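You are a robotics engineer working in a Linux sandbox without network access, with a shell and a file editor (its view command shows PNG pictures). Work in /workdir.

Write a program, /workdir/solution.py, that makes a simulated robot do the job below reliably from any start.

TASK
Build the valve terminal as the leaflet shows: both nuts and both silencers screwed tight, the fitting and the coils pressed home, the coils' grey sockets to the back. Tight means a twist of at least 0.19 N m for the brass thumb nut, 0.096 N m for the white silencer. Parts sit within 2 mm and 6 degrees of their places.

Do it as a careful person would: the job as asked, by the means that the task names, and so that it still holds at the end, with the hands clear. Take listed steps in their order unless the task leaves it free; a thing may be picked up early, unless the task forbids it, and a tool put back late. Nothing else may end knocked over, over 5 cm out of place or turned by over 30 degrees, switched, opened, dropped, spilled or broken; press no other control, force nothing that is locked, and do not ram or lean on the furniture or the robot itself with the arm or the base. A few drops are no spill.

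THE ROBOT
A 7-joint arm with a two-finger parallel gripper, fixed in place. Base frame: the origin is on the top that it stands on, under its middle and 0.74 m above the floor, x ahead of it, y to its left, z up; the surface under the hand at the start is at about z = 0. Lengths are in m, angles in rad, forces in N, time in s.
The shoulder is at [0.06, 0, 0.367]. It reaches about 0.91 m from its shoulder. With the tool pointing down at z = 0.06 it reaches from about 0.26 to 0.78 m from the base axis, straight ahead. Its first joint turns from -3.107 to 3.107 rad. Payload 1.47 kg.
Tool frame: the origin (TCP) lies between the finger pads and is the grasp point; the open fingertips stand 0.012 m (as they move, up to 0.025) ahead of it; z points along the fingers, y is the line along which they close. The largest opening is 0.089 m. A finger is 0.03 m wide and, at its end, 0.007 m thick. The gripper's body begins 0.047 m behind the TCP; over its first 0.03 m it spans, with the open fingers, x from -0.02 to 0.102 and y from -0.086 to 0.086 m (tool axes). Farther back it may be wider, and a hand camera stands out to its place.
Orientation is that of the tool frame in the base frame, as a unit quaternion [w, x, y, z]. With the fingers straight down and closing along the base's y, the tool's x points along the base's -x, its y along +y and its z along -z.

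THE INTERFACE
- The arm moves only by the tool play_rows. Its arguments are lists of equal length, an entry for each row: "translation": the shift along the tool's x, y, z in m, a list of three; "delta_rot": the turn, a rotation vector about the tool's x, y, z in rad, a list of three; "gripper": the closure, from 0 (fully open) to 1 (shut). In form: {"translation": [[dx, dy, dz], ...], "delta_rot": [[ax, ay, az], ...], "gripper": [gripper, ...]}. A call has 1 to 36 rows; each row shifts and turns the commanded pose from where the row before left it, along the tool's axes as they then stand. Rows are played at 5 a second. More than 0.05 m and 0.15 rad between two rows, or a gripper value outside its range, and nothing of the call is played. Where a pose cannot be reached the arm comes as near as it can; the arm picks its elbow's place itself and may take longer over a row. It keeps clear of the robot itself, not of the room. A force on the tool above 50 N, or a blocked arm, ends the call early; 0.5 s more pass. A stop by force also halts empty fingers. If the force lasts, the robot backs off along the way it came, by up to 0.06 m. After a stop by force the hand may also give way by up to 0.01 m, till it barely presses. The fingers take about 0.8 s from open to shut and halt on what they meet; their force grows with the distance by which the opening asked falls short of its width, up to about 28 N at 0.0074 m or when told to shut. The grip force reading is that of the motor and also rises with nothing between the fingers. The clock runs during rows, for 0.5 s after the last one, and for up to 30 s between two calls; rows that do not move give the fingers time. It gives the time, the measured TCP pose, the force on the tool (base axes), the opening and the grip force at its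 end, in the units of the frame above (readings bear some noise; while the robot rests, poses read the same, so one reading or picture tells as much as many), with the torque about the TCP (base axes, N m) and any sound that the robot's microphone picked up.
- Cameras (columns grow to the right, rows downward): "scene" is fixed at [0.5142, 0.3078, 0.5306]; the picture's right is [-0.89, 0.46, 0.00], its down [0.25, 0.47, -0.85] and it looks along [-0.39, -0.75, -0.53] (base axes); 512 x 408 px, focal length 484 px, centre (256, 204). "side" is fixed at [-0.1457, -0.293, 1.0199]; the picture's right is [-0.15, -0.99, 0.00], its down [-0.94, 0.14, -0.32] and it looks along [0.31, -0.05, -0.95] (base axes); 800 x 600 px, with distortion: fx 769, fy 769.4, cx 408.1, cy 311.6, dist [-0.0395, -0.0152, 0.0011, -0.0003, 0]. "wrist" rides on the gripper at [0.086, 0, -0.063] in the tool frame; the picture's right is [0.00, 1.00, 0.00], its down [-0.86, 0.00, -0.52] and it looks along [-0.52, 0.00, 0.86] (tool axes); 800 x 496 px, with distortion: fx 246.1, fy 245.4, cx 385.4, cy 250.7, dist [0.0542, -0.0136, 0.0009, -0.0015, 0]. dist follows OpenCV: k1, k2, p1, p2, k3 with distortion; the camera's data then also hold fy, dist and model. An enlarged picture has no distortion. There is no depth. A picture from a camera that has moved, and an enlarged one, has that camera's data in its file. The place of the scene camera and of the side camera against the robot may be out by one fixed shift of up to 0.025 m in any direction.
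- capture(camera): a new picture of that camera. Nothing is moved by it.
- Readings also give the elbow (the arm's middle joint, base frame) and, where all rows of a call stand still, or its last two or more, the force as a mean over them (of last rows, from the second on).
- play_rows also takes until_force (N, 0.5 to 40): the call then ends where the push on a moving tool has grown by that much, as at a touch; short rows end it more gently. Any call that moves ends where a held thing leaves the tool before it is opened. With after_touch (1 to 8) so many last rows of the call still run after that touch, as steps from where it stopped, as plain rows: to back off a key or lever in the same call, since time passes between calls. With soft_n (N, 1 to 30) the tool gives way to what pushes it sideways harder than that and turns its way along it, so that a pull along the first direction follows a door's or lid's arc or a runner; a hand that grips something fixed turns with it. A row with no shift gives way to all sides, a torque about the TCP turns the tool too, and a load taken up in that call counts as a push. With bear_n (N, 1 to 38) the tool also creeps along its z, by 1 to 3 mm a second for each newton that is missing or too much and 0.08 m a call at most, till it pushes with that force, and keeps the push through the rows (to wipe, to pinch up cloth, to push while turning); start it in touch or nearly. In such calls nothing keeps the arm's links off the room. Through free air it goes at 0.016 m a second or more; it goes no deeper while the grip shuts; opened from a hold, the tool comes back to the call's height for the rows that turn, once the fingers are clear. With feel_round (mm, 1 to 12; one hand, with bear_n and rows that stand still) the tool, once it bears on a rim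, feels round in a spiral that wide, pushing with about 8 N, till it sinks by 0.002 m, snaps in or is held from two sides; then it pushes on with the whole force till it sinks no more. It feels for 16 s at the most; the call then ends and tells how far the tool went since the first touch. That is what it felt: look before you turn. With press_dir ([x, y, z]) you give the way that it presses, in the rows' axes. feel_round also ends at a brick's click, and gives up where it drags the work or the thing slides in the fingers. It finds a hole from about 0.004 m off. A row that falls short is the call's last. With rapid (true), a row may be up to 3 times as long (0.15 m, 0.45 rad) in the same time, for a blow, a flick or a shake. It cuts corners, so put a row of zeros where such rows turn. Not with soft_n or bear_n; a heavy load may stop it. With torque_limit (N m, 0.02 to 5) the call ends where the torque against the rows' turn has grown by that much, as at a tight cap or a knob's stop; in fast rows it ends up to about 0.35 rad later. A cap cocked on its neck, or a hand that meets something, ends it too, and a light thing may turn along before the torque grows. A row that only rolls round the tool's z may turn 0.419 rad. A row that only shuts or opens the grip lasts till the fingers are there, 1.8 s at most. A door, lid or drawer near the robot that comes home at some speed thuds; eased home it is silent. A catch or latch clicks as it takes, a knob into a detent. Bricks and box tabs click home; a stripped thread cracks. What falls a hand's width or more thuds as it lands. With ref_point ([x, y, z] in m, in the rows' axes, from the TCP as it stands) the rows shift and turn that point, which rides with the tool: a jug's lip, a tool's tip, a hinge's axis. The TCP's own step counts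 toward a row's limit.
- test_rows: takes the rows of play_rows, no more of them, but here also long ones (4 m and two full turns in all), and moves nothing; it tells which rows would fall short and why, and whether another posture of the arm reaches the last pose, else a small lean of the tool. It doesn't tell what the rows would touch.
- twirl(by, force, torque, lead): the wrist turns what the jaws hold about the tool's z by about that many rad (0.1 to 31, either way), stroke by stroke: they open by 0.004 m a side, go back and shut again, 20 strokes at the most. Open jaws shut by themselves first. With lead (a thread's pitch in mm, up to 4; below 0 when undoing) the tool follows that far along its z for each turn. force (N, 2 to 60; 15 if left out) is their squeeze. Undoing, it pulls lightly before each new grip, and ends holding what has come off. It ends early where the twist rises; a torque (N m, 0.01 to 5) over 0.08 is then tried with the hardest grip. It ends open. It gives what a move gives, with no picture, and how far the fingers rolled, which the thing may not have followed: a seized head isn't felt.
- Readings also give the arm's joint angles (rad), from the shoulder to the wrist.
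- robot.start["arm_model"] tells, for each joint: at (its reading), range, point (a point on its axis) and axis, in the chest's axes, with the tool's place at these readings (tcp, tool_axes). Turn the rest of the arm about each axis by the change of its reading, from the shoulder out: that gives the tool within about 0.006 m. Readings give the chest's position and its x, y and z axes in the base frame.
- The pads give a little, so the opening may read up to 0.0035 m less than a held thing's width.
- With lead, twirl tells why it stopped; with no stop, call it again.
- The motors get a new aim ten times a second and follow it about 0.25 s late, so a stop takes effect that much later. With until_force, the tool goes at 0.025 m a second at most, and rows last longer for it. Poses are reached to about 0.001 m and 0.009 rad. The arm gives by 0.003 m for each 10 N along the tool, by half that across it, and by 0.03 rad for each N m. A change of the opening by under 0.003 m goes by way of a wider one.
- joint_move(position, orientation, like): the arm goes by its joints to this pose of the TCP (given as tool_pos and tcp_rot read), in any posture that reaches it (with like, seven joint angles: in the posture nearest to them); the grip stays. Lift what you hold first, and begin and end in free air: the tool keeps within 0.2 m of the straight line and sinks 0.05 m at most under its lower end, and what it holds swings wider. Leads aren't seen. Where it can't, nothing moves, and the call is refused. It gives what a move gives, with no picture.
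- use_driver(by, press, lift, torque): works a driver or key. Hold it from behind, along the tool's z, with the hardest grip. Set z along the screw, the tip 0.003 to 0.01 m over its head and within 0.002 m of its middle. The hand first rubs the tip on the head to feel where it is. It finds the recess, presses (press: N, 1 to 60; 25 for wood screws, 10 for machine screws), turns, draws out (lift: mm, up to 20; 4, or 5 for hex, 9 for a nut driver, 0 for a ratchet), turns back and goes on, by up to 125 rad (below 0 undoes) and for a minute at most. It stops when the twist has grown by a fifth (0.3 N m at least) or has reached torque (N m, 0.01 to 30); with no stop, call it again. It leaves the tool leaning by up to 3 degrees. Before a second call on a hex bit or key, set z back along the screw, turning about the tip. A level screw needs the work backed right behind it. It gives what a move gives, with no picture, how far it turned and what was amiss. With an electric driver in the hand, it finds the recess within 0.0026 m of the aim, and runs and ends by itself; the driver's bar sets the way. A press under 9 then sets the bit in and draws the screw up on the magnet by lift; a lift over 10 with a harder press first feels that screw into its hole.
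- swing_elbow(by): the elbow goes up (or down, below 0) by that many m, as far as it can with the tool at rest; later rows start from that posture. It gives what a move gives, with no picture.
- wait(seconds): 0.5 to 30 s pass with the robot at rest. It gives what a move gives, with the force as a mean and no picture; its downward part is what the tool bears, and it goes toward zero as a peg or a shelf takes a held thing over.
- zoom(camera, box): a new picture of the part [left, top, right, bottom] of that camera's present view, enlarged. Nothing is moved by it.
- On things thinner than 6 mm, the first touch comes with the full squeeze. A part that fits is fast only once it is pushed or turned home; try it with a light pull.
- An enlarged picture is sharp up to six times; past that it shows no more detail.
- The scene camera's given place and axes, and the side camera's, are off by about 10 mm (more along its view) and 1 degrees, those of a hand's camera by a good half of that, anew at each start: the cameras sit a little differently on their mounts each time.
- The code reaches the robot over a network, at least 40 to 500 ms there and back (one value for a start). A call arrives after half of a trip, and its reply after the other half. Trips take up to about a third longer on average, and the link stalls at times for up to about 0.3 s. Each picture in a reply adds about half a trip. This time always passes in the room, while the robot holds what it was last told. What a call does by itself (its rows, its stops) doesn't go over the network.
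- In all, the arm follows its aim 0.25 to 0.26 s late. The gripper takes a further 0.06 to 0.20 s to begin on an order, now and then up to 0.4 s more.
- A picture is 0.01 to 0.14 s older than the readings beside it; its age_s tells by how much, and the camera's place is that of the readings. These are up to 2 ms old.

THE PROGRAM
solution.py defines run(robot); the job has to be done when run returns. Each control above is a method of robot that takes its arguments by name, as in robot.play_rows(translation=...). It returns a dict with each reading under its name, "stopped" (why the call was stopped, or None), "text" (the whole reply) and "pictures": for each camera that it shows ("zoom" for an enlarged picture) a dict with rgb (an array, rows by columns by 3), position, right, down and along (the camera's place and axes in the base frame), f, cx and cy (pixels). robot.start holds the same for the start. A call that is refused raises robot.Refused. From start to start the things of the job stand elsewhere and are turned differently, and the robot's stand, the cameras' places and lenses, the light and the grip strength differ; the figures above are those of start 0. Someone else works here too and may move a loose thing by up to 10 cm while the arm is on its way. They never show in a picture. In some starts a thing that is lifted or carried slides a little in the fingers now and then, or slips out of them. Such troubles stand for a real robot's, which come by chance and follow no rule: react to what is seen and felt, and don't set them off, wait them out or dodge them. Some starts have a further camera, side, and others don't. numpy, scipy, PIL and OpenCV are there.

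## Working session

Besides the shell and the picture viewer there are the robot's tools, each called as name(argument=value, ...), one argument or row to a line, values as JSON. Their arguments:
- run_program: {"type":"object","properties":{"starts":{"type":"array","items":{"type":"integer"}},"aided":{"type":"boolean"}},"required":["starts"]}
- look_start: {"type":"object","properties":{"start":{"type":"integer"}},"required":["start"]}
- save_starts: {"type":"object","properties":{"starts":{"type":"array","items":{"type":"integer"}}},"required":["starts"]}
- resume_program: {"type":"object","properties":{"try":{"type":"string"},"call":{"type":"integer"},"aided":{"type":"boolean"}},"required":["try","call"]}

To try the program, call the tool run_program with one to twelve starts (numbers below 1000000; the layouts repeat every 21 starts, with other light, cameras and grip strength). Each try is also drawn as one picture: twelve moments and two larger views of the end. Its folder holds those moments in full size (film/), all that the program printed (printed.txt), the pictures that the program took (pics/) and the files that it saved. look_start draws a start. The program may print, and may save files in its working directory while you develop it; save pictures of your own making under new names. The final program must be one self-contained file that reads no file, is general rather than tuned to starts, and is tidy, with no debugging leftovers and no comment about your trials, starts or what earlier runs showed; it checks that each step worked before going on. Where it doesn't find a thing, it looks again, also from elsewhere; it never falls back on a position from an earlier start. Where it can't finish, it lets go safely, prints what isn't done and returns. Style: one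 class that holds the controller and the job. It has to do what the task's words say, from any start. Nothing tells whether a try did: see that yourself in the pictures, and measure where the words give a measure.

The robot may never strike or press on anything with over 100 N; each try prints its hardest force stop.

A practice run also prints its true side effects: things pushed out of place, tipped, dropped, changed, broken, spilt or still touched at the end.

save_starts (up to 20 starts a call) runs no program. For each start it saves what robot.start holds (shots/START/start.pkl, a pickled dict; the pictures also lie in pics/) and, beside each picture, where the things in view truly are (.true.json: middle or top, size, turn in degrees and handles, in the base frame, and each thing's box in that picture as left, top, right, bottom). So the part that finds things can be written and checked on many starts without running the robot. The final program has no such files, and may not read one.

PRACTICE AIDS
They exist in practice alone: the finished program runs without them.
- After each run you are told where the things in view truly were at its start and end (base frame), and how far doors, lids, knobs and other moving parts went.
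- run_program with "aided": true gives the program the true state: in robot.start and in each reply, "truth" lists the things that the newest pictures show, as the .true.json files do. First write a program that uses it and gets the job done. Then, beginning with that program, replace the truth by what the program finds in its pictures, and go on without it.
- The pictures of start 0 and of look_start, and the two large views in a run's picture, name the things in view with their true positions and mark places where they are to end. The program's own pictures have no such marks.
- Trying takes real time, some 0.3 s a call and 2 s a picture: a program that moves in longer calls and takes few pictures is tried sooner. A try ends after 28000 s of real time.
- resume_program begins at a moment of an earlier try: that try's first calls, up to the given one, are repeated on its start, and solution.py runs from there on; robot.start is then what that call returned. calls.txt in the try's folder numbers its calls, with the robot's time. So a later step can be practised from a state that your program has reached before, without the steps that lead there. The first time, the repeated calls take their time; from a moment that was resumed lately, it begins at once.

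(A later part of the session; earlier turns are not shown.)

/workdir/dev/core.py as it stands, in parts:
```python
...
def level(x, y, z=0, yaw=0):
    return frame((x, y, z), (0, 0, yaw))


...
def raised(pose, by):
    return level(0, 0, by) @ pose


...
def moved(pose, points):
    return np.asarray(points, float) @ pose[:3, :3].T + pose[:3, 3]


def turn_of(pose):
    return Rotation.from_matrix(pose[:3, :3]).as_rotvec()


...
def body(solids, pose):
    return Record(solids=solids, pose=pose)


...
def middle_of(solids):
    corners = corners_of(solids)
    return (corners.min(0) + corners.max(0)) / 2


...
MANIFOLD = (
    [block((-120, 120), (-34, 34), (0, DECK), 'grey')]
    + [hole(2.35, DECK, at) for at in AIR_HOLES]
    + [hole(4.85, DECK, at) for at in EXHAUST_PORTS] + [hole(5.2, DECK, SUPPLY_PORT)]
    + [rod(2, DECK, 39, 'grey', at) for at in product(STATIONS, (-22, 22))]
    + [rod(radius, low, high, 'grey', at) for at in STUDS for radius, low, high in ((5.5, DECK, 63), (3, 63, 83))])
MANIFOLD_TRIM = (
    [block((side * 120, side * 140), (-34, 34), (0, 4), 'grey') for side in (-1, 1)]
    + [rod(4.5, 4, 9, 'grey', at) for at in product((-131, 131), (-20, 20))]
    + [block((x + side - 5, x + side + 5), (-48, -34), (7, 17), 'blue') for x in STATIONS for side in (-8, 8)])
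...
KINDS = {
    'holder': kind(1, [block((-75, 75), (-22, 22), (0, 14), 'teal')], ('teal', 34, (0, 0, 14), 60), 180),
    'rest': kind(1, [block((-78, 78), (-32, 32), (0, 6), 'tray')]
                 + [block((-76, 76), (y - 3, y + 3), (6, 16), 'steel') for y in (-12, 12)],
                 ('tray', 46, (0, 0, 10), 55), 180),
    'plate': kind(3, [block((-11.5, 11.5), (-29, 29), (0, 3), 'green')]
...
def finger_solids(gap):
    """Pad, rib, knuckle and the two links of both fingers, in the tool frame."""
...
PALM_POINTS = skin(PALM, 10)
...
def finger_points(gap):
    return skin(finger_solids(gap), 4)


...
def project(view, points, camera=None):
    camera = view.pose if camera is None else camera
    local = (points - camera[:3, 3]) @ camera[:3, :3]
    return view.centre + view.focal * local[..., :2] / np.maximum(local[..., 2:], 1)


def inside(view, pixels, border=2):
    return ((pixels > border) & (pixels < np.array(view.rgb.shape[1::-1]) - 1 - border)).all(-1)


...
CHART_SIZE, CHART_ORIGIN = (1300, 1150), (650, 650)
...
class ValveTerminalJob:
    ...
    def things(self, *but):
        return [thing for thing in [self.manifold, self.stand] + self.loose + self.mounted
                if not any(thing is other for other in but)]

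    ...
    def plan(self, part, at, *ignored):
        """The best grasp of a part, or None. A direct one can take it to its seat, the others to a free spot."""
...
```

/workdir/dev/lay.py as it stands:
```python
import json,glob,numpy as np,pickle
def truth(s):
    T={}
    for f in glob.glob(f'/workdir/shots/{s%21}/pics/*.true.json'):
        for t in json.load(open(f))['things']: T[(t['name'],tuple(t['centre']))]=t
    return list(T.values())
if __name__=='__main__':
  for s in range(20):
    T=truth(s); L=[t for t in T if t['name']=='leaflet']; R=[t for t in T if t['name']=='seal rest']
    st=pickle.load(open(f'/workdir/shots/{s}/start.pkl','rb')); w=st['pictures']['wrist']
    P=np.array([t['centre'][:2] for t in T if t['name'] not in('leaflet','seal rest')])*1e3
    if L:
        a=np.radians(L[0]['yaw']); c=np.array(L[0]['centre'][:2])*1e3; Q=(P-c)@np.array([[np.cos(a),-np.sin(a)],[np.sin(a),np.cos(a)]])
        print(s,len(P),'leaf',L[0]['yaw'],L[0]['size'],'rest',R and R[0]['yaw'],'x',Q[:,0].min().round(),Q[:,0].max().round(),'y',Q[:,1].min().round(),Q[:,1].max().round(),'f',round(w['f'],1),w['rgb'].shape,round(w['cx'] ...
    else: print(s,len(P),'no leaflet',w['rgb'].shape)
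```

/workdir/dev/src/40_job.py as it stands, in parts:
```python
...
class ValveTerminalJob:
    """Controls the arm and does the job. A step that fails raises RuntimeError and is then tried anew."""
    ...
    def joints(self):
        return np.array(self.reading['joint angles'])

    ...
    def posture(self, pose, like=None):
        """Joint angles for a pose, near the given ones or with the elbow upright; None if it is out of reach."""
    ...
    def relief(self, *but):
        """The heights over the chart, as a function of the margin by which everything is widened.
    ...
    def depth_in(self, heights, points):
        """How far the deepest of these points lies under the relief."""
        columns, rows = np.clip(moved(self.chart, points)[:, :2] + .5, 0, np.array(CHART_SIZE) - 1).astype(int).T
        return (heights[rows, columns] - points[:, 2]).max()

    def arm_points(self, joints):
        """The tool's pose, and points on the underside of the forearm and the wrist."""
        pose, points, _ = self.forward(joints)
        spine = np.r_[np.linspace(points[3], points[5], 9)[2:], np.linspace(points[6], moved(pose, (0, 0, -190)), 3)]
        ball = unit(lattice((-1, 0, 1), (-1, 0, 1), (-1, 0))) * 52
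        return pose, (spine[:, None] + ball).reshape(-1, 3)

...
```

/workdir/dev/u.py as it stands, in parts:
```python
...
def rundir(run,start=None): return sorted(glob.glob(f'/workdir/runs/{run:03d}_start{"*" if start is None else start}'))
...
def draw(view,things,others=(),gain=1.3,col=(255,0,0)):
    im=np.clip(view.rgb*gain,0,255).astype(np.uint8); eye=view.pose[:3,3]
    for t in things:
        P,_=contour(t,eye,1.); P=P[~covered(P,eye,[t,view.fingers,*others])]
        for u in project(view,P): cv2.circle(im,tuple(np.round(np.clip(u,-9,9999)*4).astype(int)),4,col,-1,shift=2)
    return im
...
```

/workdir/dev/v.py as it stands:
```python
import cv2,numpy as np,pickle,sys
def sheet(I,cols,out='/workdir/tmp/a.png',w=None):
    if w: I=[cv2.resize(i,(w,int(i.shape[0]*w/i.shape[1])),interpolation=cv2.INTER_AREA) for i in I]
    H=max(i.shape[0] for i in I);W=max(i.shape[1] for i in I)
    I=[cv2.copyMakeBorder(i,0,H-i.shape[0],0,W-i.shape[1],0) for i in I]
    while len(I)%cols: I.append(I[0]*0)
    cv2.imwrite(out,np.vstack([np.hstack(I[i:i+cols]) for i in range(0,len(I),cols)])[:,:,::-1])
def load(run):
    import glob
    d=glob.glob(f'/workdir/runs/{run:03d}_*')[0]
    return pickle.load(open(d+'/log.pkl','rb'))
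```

run_program(
  starts=[7,2],
)

```text
start 7: the program ran to its end; ended at 102 s after 42 calls; force stops 0; side effects: none; picture: runs/017_start7/film.png
truly, at the start (base frame, m): green seal plate middle [0.296, 0.178, 0.018], turned -45.0 degrees; blue valve middle [0.388, -0.13, 0.029], turned 43.0 degrees; green seal plate middle [0.334, 0.14, 0.018], turned -45.0 degrees; red valve middle [0.34, 0.282, 0.029], turned 149.0 degrees; green seal plate middle [0.372, 0.102, 0.018], turned -45.0 degrees; yellow valve middle [0.249, 0.016, 0.029], turned -134.0 degrees; clamp bar middle [0.582, -0.041, 0.006], turned -41.0 degrees; black solenoid coil middle [0.698, -0.456, 0.013], turned -121.0 degrees; black solenoid coil middle [0.635, -0.162, 0.013], turned 68.0 degrees; black solenoid coil middle [0.776, -0.366, 0.013], turned -83.0 degrees; brass thumb nut middle [0.487, -0.067, 0.011], turned -124.0 degrees; brass thumb nut middle [0.409, -0.277, 0.011], turned 62.0 degrees; white silencer middle [0.725, -0.134, 0.022], turned -155.0 degrees; white silencer middle [0.342, -0.189, 0.022], turned -105.0 degrees; blue supply fitting middle [0.769, -0.266, 0.014], turned -67.0 degrees; seal rest middle [0.334, 0.14, 0.008], turned -45.0 degrees
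truly, at the end (base frame, m): green seal plate middle [0.296, 0.178, 0.018], turned -45.0 degrees; blue valve middle [0.388, -0.13, 0.029], turned 43.0 degrees; green seal plate middle [0.334, 0.14, 0.018], turned -45.0 degrees; red valve middle [0.34, 0.282, 0.029], turned 149.0 degrees; green seal plate middle [0.372, 0.102, 0.018], turned -45.0 degrees; yellow valve middle [0.249, 0.016, 0.029], turned -134.0 degrees; clamp bar middle [0.582, -0.041, 0.006], turned -41.0 degrees; black solenoid coil middle [0.698, -0.456, 0.013], turned -121.0 degrees; black solenoid coil middle [0.635, -0.162, 0.013], turned 68.0 degrees; black solenoid coil middle [0.776, -0.366, 0.013], turned -83.0 degrees; brass thumb nut middle [0.487, -0.067, 0.011], turned -124.0 degrees; brass thumb nut middle [0.409, -0.277, 0.011], turned 62.0 degrees; white silencer middle [0.725, -0.134, 0.022], turned -155.0 degrees; white silencer middle [0.342, -0.189, 0.022], turned -105.0 degrees; blue supply fitting middle [0.769, -0.266, 0.014], turned -67.0 degrees; fitting holder middle [0.614, -0.302, 0.007], turned -45.0 degrees
Trying again: no way was found to take the fitting.
Trying again: no way was found to take the fitting.
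Trying again: no way was found to take the fitting.
Traceback (most recent call last):
  File "solution.py", line 1443, in run
    job.build()
    ~~~~~~~~~^^
  File "solution.py", line 1420, in build
    raise LookupError(f'the {name} could not be mounted')
LookupError: the fitting could not be mounted

real 114 cpu 44

start 2: the program ran to its end; ended at 463 s after 222 calls; force stops 1, the hardest at 50 N; side effects: none; picture: runs/017_start2/film.png
truly, at the start (base frame, m): green seal plate middle [0.204, 0.15, 0.018], turned -41.0 degrees; blue valve middle [0.28, -0.033, 0.029], turned -109.0 degrees; green seal plate middle [0.244, 0.114, 0.018], turned -41.0 degrees; red valve middle [0.407, 0.225, 0.029], turned 136.0 degrees; green seal plate middle [0.285, 0.078, 0.018], turned -41.0 degrees; yellow valve middle [0.279, -0.133, 0.029], turned -20.0 degrees; clamp bar middle [0.572, -0.01, 0.006], turned 134.0 degrees; black solenoid coil middle [0.717, -0.256, 0.013], turned 106.0 degrees; black solenoid coil middle [0.462, 0.035, 0.013], turned -70.0 degrees; black solenoid coil middle [0.42, -0.272, 0.013], turned -39.0 degrees; brass thumb nut middle [0.357, -0.112, 0.011], turned 8.0 degrees; brass thumb nut middle [0.676, -0.158, 0.011], turned -169.0 degrees; white silencer middle [0.797, -0.252, 0.022], turned -84.0 degrees; white silencer middle [0.6, -0.142, 0.022], turned -115.0 degrees; blue supply fitting middle [0.492, -0.278, 0.014], turned 25.0 degrees; fitting holder middle [0.614, -0.302, 0.007], turned -45.0 degrees
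truly, at the end (base frame, m): green seal plate middle [0.204, 0.15, 0.018], turned -41.0 degrees; blue valve middle [0.28, -0.033, 0.029], turned -109.0 degrees; green seal plate middle [0.244, 0.114, 0.018], turned -41.0 degrees; red valve middle [0.407, 0.225, 0.029], turned 136.0 degrees; green seal plate middle [0.428, -0.074, 0.032], turned -45.0 degrees; yellow valve middle [0.279, -0.133, 0.029], turned -20.0 degrees; clamp bar middle [0.572, -0.01, 0.006], turned 134.0 degrees; black solenoid coil middle [0.717, -0.256, 0.013], turned 106.0 degrees; black solenoid coil middle [0.462, 0.035, 0.013], turned -70.0 degrees; black solenoid coil middle [0.42, -0.272, 0.013], turned -39.0 degrees; brass thumb nut middle [0.357, -0.112, 0.011], turned 8.0 degrees; brass thumb nut middle [0.676, -0.158, 0.011], turned -169.0 degrees; white silencer middle [0.532, -0.17, 0.045], turned -81.0 degrees; white silencer middle [0.385, -0.023, 0.045], turned -108.0 degrees; blue supply fitting middle [0.421, -0.038, 0.035], turned 86.0 degrees; seal rest middle [0.244, 0.114, 0.008], turned -41.0 degrees
Trying again: the plate could not be reached that way.
Trying again: the plate could not be reached that way.
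Trying again: the plate could not be reached that way.
Traceback (most recent call last):
  File "solution.py", line 1443, in run
    job.build()
    ~~~~~~~~~^^
  File "solution.py", line 1420, in build
    raise LookupError(f'the {name} could not be mounted')
LookupError: the plate could not be mounted

real 356 cpu 49
```

```bash
cd /workdir; grep -v found runs/017_start2/trace.txt | cut -c1-210; echo; cut -c1-150 runs/017_start7/trace.txt | tail -28; grep -n -B2 -A2 "force" runs/017_start2/full.txt | grep -v "'" | cut -c1-200 | grep -i -B1 -A1 "50\|above" | head -20
```

```text
[12] cal -2.5 [ 453.26 -100.08    4.25] 0.757
[15] cal -1.25 [ 453.22 -103.03    4.34] 0.737
[18] cal 0 [ 456.22 -103.75    3.96] 0.859
[22] cal 1.25 [ 457.83 -100.6     4.32] 0.841
[25] cal 2.5 [455.33 -99.2    4.49] 0.859
[25] mount [-0.31 -0.7   4.53] [ 0.73 -7.87  4.56] [ 455.32 -101.19] -0.786 0.125
[81] inspect fitting [ 493.17 -279.17   -0.42] 0.667
[81] plan fitting 0.02 direct pitch 0.0 side 0 room 7 width 15
[90] near fitting [-0.13  0.11  0.11] 0.558
[100] held fitting [-2.44 -0.53  0.27] [-0.09  1.81  0.  ] 0.689
[108] held fitting [-1.22 -0.22  0.92] [-0.01 -0.39  0.  ] 0.759
[108] SLIP
[108] seat [ 0.44 -0.55 -0.17] [ 0.08 -0.17 -0.04] 0.783
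[115] depth 2.284 [ 0.94 -0.04]
[118] pushed -4.784 False
[120] VERIFY fitting [-0.06 -0.11 -0.12] [-0.08 -0.25 -0.  ] 0.795
[124] inspect silencer [ 600.61 -143.      0.44] 0.88
[124] plan silencer 0.001 direct pitch 0.0 side 0 room 7 width 19.7
[132] near silencer [0.01 0.04 0.1 ] 0.68
[141] held silencer [-2.74 -0.59  0.72] [-0.01 -1.24  0.01] 0.717
[151] held silencer [-0.28 -0.11  0.35] [0.19 0.32 0.01] 0.762
[151] seat [-0.04 -0.67 -0.28] [-0.16 -0.01  0.23] 0.758
[157] depth 2.882 [0.22 0.56]
[224] twirl 0.14 0.918 [-0.78  1.16] ['stops so far: 1, the hardest at 50 N', 'fingers rolled: 18.361', 'strokes: 8', 'stopped: the twist at the wrist rose to the torque asked for']
[236] twirl 0.157 0.418 [-0.48  1.16] ['stops so far: 1, the hardest at 50 N', 'fingers rolled: 0.035', 'strokes: 2', 'stopped: the twist at the wrist rose to the torque asked for']
[237] VERIFY silencer [0.08 0.11 0.3 ] [ 0.3  -0.27  0.  ] 0.648
[243] inspect silencer [ 798.29 -252.84    0.34] 0.854
[243] plan silencer 11.424 staged pitch 16.0 side 0 room 7 width 19.7
[250] near silencer [-0.06 -0.14  0.22] 0.731
[256] held silencer [-2.02 -0.79 -0.26] [-0.21 -0.74 -0.07] 0.681
[261] held silencer [-0.46 -0.07  0.33] [-0.02 -0.12 -0.01] 0.725
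[270] set down silencer [ 385.31 -208.12   -0.05] 1.0 0
[276] inspect silencer [ 385.33 -208.42    0.35] 0.872
[276] plan silencer 0.018 direct pitch 0.0 side 0 room 7 width 19.7
[286] near silencer [-0.14 -0.2   0.18] 0.689
[296] held silencer [-3.01 -0.88  0.69] [-0.3  -1.71 -0.02] 0.729
[306] held silencer [-0.06 -0.03  0.03] [-0.05  0.42 -0.01] 0.755
[306] seat [-0.52 -0.5  -0.61] [-0.47  0.31  1.81] 0.637
[312] depth 2.966 [1.01 0.24]
[380] twirl 0.14 0.934 [-0.19  0.74] ['stops so far: 1, the hardest at 50 N', 'fingers rolled: 18.361', 'strokes: 8', 'stopped: the twist at the wrist rose to the torque asked for']
[395] twirl 0.157 0.734 [-0.09  0.54] ['stops so far: 1, the hardest at 50 N', 'fingers rolled: 0.035', 'strokes: 2', 'stopped: the twist at the wrist rose to the torque asked for']
[396] VERIFY silencer [ 0.24 -0.1  -0.09] [-0.01 -0.28  0.  ] 0.626
[405] inspect plate [285.91  77.48  15.92] 0.955
[405] plan plate 0.42 direct pitch 0.0 side 0 room 7 width 58
[417] near plate [-0.15 -0.16 -0.02] 0.817
[426] held plate [-1.78 -0.65  0.09] [-0.33  0.33  0.33] 0.902
[439] held plate [-0.4  -0.04  0.31] [-0.12  0.74  0.03] 0.82
[439] seat [ 0.2  -0.3  -0.11] [ 0.05 -0.28  0.96] 0.708
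[444] depth 5.682 [0.45 0.03]
[446] pushed 1.518 False
[448] VERIFY plate [-0.02  0.23 -0.56] [0.04 0.35 0.1 ] 0.838
[456] inspect plate [245.15 113.14  16.  ] 0.976
[456] plan plate 0.508 direct pitch 0.0 side 0 room 7 width 58
[457] no route [245.15 113.14  41.56]
[457] TROUBLE the plate could not be reached that way
[458] inspect plate [245.1  113.25  15.91] 0.946
[458] plan plate 0.748 direct pitch 0.0 side 0 room 7 width 58
[460] no route [245.1  113.25  41.47]
[460] TROUBLE the plate could not be reached that way
[461] inspect plate [245.13 113.21  15.91] 0.976
[461] plan plate 6.508 direct pitch 0.0 side 0 room 7 width 58
[463] no route [245.13 113.21  41.48]
[463] TROUBLE the plate could not be reached that way

[16] cal -1.25 [455.47 -97.72  -7.19] 0.703
[20] cal 0 [453.08 -98.51  -7.47] 0.838
[23] cal 1.25 [ 453.17 -100.6    -7.48] 0.865
[27] cal 2.5 [ 454.91 -100.39   -6.37] 0.809
[27] mount [-0.11  2.71 -6.92] [ 1.13  3.59 -2.83] [454.61 -99.35] -0.784 0.148
[41] refused [ 216.14 -153.08  321.87] [-1.04 -0.93  0.    2.78  0.26  1.35 -1.82] it found no way there; nothing moved
[57] found holder 1.596 [ 614.74 -300.48   -0.13] 1.0
[57] found rest 1.25 [334.21 140.96  -0.06] 1.0
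[57] found yellow valve 1.795 [248.47  17.68   0.01] 1.0
[57] found bar 1.775 [581.76 -39.04   0.02] 1.0
[57] found red valve 1.585 [340.96 284.49   0.02] 1.0
[57] found coil 1.562 [ 771.69 -364.94    0.  ] 1.0
[57] found coil 1.476 [ 694.88 -452.75    0.01] 1.0
[57] found plate 1.448 [371.5  102.78  16.02] 1.0
[57] found plate 1.438 [296.32 179.95  16.01] 1.0
[57] found plate 1.436 [334.3  141.41  16.02] 1.0
[57] found silencer 1.426 [ 725.28 -133.14   -0.01] 1.0
[57] found silencer 1.418 [ 342.65 -187.47   -0.  ] 1.0
[57] found coil 1.416 [ 639.28 -161.84    0.01] 1.0
[57] found nut 1.404 [485.91 -65.61   0.02] 1.0
[57] found blue valve 1.364 [ 388.82 -129.39    0.  ] 1.0
[90] found fitting 1.435 [ 482.33 -150.28    7.07] 0.024
[98] inspect fitting [ 480.79 -149.39    7.64] 0.523
[98] TROUBLE no way was found to take the fitting
[100] inspect fitting [ 480.4  -148.78    7.83] 0.558
[100] TROUBLE no way was found to take the fitting
[102] inspect fitting [ 479.77 -147.49    8.39] 0.387
[102] TROUBLE no way was found to take the fitting
121-[115] depth 2.284 [ 0.94 -0.04]
122:[118] > play_rows [423.  -37.3  55.5] [0.1, -0.2, 1.6] 14.8 stopped in row 12: the force on the tool passed its limit at 50 N (the readings are from after the stop); the commanded pose is now the 
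123-[118] pushed -4.784 False
```

```bash
cd /workdir; cat >> dev/u.py <<'E'
def load(run,start=None):
    d=pickle.load(open((run if isinstance(run,str) else rundir(run,start)[0])+'/log.pkl','rb'))
    for e in d['log']:
        v=e.get('view')
        if v is not None:
            v.rgb=cv2.imdecode(v.rgb,1); v.fingers=body(finger_solids(round(v.gap)),v.hand)
            v.smooth=np.log(cv2.GaussianBlur(v.rgb.astype(np.float32),(0,0),1)+20)
    return d
def rejob(d,s,e=None,verbose=True):
    """offline job in the state of log entry e"""
    class R: pass
    r=R(); r.start=pickle.load(open(f'/workdir/shots/{s%21 if s%21<20 else 0}/start.pkl','rb')); j=ValveTerminalJob(r); M=d['manifold']
    j.manifold=body(MANIFOLD+MANIFOLD_TRIM,M); j.chart=level(*CHART_ORIGIN)@inv(M); j.grey,j.table=d['grey'],d['table']; j.N=[]
    j.clutter=np.unpackbits(d['clutter'])[:CHART_SIZE[0]*CHART_SIZE[1]].reshape(CHART_SIZE[::-1])>0
    e=e or d['log'][-1]
    j.loose,j.mounted=([Record(name=n,solids=KINDS[n].solids,pose=p) for n,p in e[k]] for k in('loose','mounted'))
    j.note=lambda *w,**k:(j.N.append(w),verbose and w[0]!='view' and print(*[round(float(x),2) if isinstance(x,(float,np.floating)) else x for x in w]))
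    return j
def shown(e,crop=None,size=(440,273)):
    v=e['view']; things=[body(MANIFOLD if e.get('name','manifold')=='manifold' else KINDS[e['name']].solids,e['pose'])] if 'pose' in e else [body(KINDS[n].solids,p) for n,p in e['loose']]
    im=draw(v,things)
    if crop and 'pose' in e:
        c=project(v,moved(e['pose'],middle_of(things[0].solids))); im=cv2.getRectSubPix(im,(crop,crop*size[1]//size[0]),tuple(map(float,c)))
    im=cv2.resize(im,size,interpolation=cv2.INTER_AREA); cv2.putText(im,f"{e['clock']:.0f} {e['tag'][0]} {e.get('name','')}",(4,14),0,.5,(255,255,0),1); return im
def grid(ims,cols=3,out='/workdir/tmp/a.png'):
    ims=list(ims); ims+=[ims[0]*0]*(-len(ims)%cols); cv2.imwrite(out,np.vstack([np.hstack(ims[i:i+cols]) for i in range(0,len(ims),cols)])[:,:,::-1])
E
cat > tmp/a.py <<'E'
exec(open('/workdir/dev/u.py').read())
d=load(17,2); E=[e for e in d['log'] if e['tag'][0] in('near','held')]
grid([shown(e,330) for e in E[:6]+E[-3:]])
e=E[1]; print(e['view'].hand, e['view'].given)
E
python3 tmp/a.py; sed -n '100,126p' runs/017_start2/full.txt | cut -c1-260
```

```text
[[   0.87   -0.5    -0.    493.61]
 [  -0.5    -0.87   -0.   -281.34]
 [   0.      0.     -1.     38.05]
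 [   0.      0.      0.      1.  ]] [[  -0.5    -0.74   -0.45  568.3 ]
 [  -0.87    0.43    0.26 -322.9 ]
 [   0.      0.52   -0.86  100.9 ]
 [   0.      0.      0.      1.  ]]
[93] > joint_move [ 493.3 -278.9   57.3] [-0.6, 0.7, -0.1] 28.9 None
[95] > play_rows [ 494.  -278.6   39.1] [-0.2, -0.2, 0.3] 28.9 None
[96] > joint_move [ 492.5 -279.2   38.2] [0.7, 0.3, 0.1] 28.9 None
[96] > joint_move [ 492.6 -279.2   38.3] [-0.1, -0.3, 0.4] 28.9 None
[97] > joint_move [ 492.6 -279.1   38.3] [0.6, -0.4, 0.5] 28.9 None
[98] > joint_move [ 492.6 -279.2   38.2] [0.4, -0.6, -0.8] 28.9 None
[100] > play_rows [ 492.6 -279.1   38.2] [-0.6, 0.7, 0.1] 14.8 None
[100] held fitting [-2.44 -0.53  0.27] [-0.09  1.81  0.  ] 0.689
[101] > play_rows [ 491.7 -279.3  138.6] [-0.6, -0.1, -0.7] 14.8 None
[103] > joint_move [421.3 -38.  138.2] [-0.1, 0.1, 0.1] 14.8 None
[107] > play_rows [421.4 -38.1  75.5] [0.6, -0.3, -0.5] 14.8 None
[108] > joint_move [422.2 -38.4  76.1] [-0.6, -0.2, -0.4] 14.8 None
[108] > joint_move [422.1 -38.4  76. ] [-0.1, -0.5, -0.8] 14.8 None
[108] held fitting [-1.22 -0.22  0.92] [-0.01 -0.39  0.  ] 0.759
[108] SLIP
[108] seat [ 0.44 -0.55 -0.17] [ 0.08 -0.17 -0.04] 0.783
[110] > joint_move [423.4 -38.8  70.9] [0.6, 0.1, -0.2] 14.8 None
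[110] > joint_move [423.2 -38.8  71. ] [0.2, 1.5, -0.1] 14.8 None
[111] > joint_move [423.2 -38.8  70.9] [0.2, 1.3, 0.2] 14.8 None
[112] > joint_move [423.2 -38.8  71. ] [-0.6, -0.4, 0.1] 14.8 None
[115] > play_rows [423.7 -38.7  67. ] [-0.4, 0.3, 1.7] 14.8 stopped in row 10: the force on the tool changed by as much as was asked; the commanded pose now lies on the row's line, as far along as the tool got
[115] depth 2.284 [ 0.94 -0.04]
[118] > play_rows [423.  -37.3  55.5] [0.1, -0.2, 1.6] 14.8 stopped in row 12: the force on the tool passed its limit at 50 N (the readings are from after the stop); the commanded pose is now the measured one
[118] pushed -4.784 False
[120] > play_rows [422.6 -36.9  55.4] [-2.1, 1.2, -0.7] 28.2 None
[120] > play_rows [421.1 -34.8  90.7] [0.5, -0.1, -1.2] 28.2 None
[120] VERIFY fitting [-0.06 -0.11 -0.12] [-0.08 -0.25 -0.  ] 0.795
```

View /workdir/tmp/a.png

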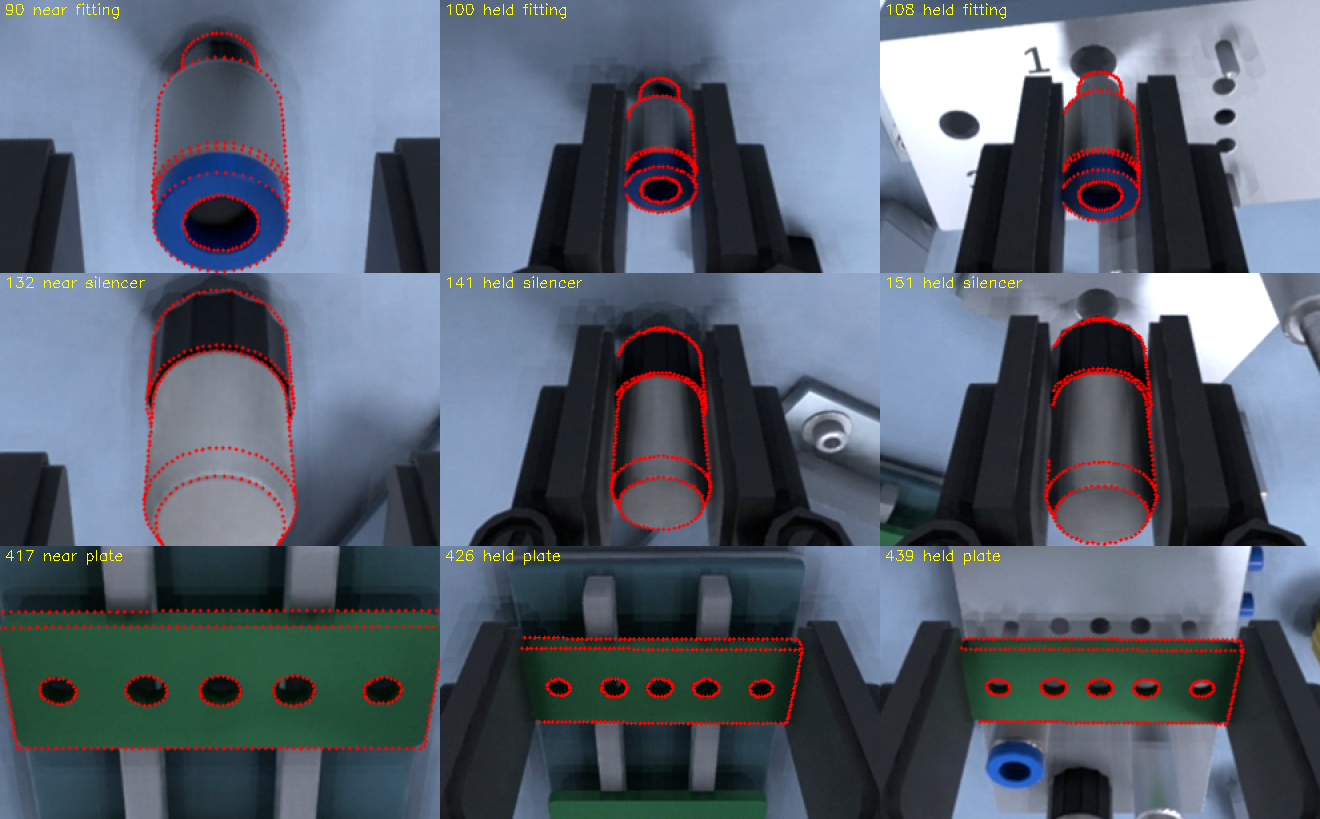

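```bash
cd /workdir; cat > tmp/a.py <<'E'
exec(open('/workdir/dev/u.py').read())
for s in (1,12):
    d=pickle.load(open(rundir(16,s)[0]+'/log.pkl','rb')); st=pickle.load(open(f'/workdir/shots/{s}/start.pkl','rb'))
    class R: pass
    r=R(); r.start=st; j=ValveTerminalJob(r); print('start',j.mount[:3,3],turn_of(j.mount)*1e3, st['pictures']['wrist']['position'],st['pictures']['wrist']['right'])
    for e in d['log'][:9]:
        v=e.get('view')
        if v is not None: m=inv(v.hand)@v.given; print(e['tag'][0],m[:3,3],turn_of(inv(j.mount)@m)*1e3)
E
python3 tmp/a.py
```

```text
start [ 85.1  -0.8 -62.9] [-425.48 -425.48 1527.63] [0.31 0.28 0.44] [-0.  1. -0.]
cal [ 85.8   -0.83 -63.04] [0.32 0.73 0.11]
cal [ 87.03  -0.67 -62.93] [-0.41  0.1   0.24]
cal [ 87.37  -0.   -63.1 ] [-1.23  0.67  0.22]
cal [ 85.93   1.32 -63.02] [-1.29  1.49 -0.11]
cal [ 85.32  -0.02 -62.8 ] [ 0.29 -1.21 -1.54]
scan [ 85.66  -0.96 -63.14] [ 0.61 -0.1   1.46]
scan [ 85.59  -0.56 -63.02] [-0.74 -0.79 -0.44]
scan [ 86.66   0.83 -62.84] [-1.13  1.31  1.21]
scan [ 85.47   0.33 -62.96] [-1.51 -0.87  0.06]
start [ 86.8  -0.6 -63. ] [-427.42 -425.66 1526.97] [ 0.23 -0.23  0.37] [-0.  1.  0.]
cal [ 87.1   -0.23 -62.97] [-1.89  0.09 -0.65]
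cal [ 86.71   0.92 -63.12] [-0.53 -3.14  2.7 ]
cal [ 85.58   0.38 -62.7 ] [ 0.21 -1.54  1.42]
cal [ 85.6   -0.37 -62.93] [ 1.73 -1.02 -0.02]
cal [ 86.42  -0.41 -63.61] [1.23 0.45 2.46]
scan [ 86.34  -0.89 -63.15] [2.   0.01 1.77]
scan [ 86.96  -0.33 -63.05] [-0.02 -0.68  1.08]
scan [ 85.11   0.57 -63.12] [ 1.54 -2.16  0.11]
scan [ 85.79  -1.08 -63.06] [ 2.38  4.75 -5.77]
```

```bash
cd /workdir; cat > tmp/a.py <<'E'
exec(open('/workdir/dev/u.py').read())
d=load(17,2); j=rejob(d,2); v=d['log'][-1]['view']; j.aim=v.hand; j.reading=dict(j.reading,finger_gap=.072); j.reading['joint angles']=j.posture(v.hand); print(j.joints(), v.hand[:3,3], list(j.lens.keys()))
part=min([p for p in j.loose if p.name=='plate'],key=j.distance_from_manifold); g=j.plan(part,(0,0)); rel=j.relief()
for z in (45,100,150,200,250,300,350,400):
    p=raised(g.hand,z-g.hand[2,3]); q=j.posture(p)
    if q is None: print(z,None); continue
    pose,arm=j.arm_points(q); print(z,q,[round(float(j.depth_in(rel(15),P))) for P in (arm,moved(pose,PALM_POINTS),moved(pose,finger_points(72)))])
d=load(17,7); E=[e for e in d['log'] if e['tag'][0]=='view']; F=np.array([769,-266,14.])
ims=[]
for e in E:
    v=e['view']; px=project(v,F)
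    if inside(v,px): ims.append(cv2.resize(cv2.getRectSubPix(v.rgb,(100,80),tuple(map(float,px))),(300,240))); print(e['clock'],px)
grid(ims,4)
E
python3 tmp/a.py; grep "guess fitting" runs/017_start7/full.txt | head -8
```

```text
[ 0.29 -0.03  0.    2.78  0.25  0.62 -2.77] [309.43  95.03 117.41] ['position', 'right', 'down', 'along', 'f', 'cx', 'cy', 'fy', 'dist', 'model', 'age_s', 'rgb']
plan plate 0.51 direct pitch 0.0 side 0 room 7 width 58
45 [ 0.55  0.22  0.    3.07 -0.   -0.15  1.27] [72, -71, -7]
100 None
150 None
200 [ 0.55 -0.78  0.    3.06  0.    0.86  1.27] [21, -225, -162]
250 [ 0.55 -0.9   0.    2.96  0.    1.08  1.27] [-17, -275, -212]
300 [ 0.55 -0.95  0.    2.84  0.    1.26  1.27] [-51, -325, -262]
350 [ 0.55 -0.96  0.    2.7   0.    1.4   1.27] [-82, -375, -312]
400 [ 0.55 -0.93  0.    2.55  0.    1.53  1.27] [-104, -425, -362]
56.9 [622.02  24.24]
56.9 [422.76 304.69]
56.9 [ 92.9  256.35]
[57] guess fitting (0, 0, 0) [ 404.63 -151.53    0.  ] 0.537 0.385
[57] guess fitting (0, 0, 0) [ 768.96 -264.74   -0.  ] 0.868 0.467
[57] guess fitting (0, 0, 0) [ 770.09 -264.46   -0.01] 0.871 0.362
[57] guess fitting (0, 0, 0) [ 768.96 -264.74   -0.  ] 0.868 0.467
[57] guess fitting (0, 90, 0) [ 742.   -276.13    5.77] 0.81 0.276
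[57] guess fitting (0, 0, 0) [ 770.09 -264.46   -0.01] 0.871 0.362
[57] guess fitting (0, 90, 0) [ 795.46 -236.08    5.37] 0.891 0.416
[90] guess fitting (0, 90, 0) [ 455.68 -110.59   37.18] 0.623 0.177
```

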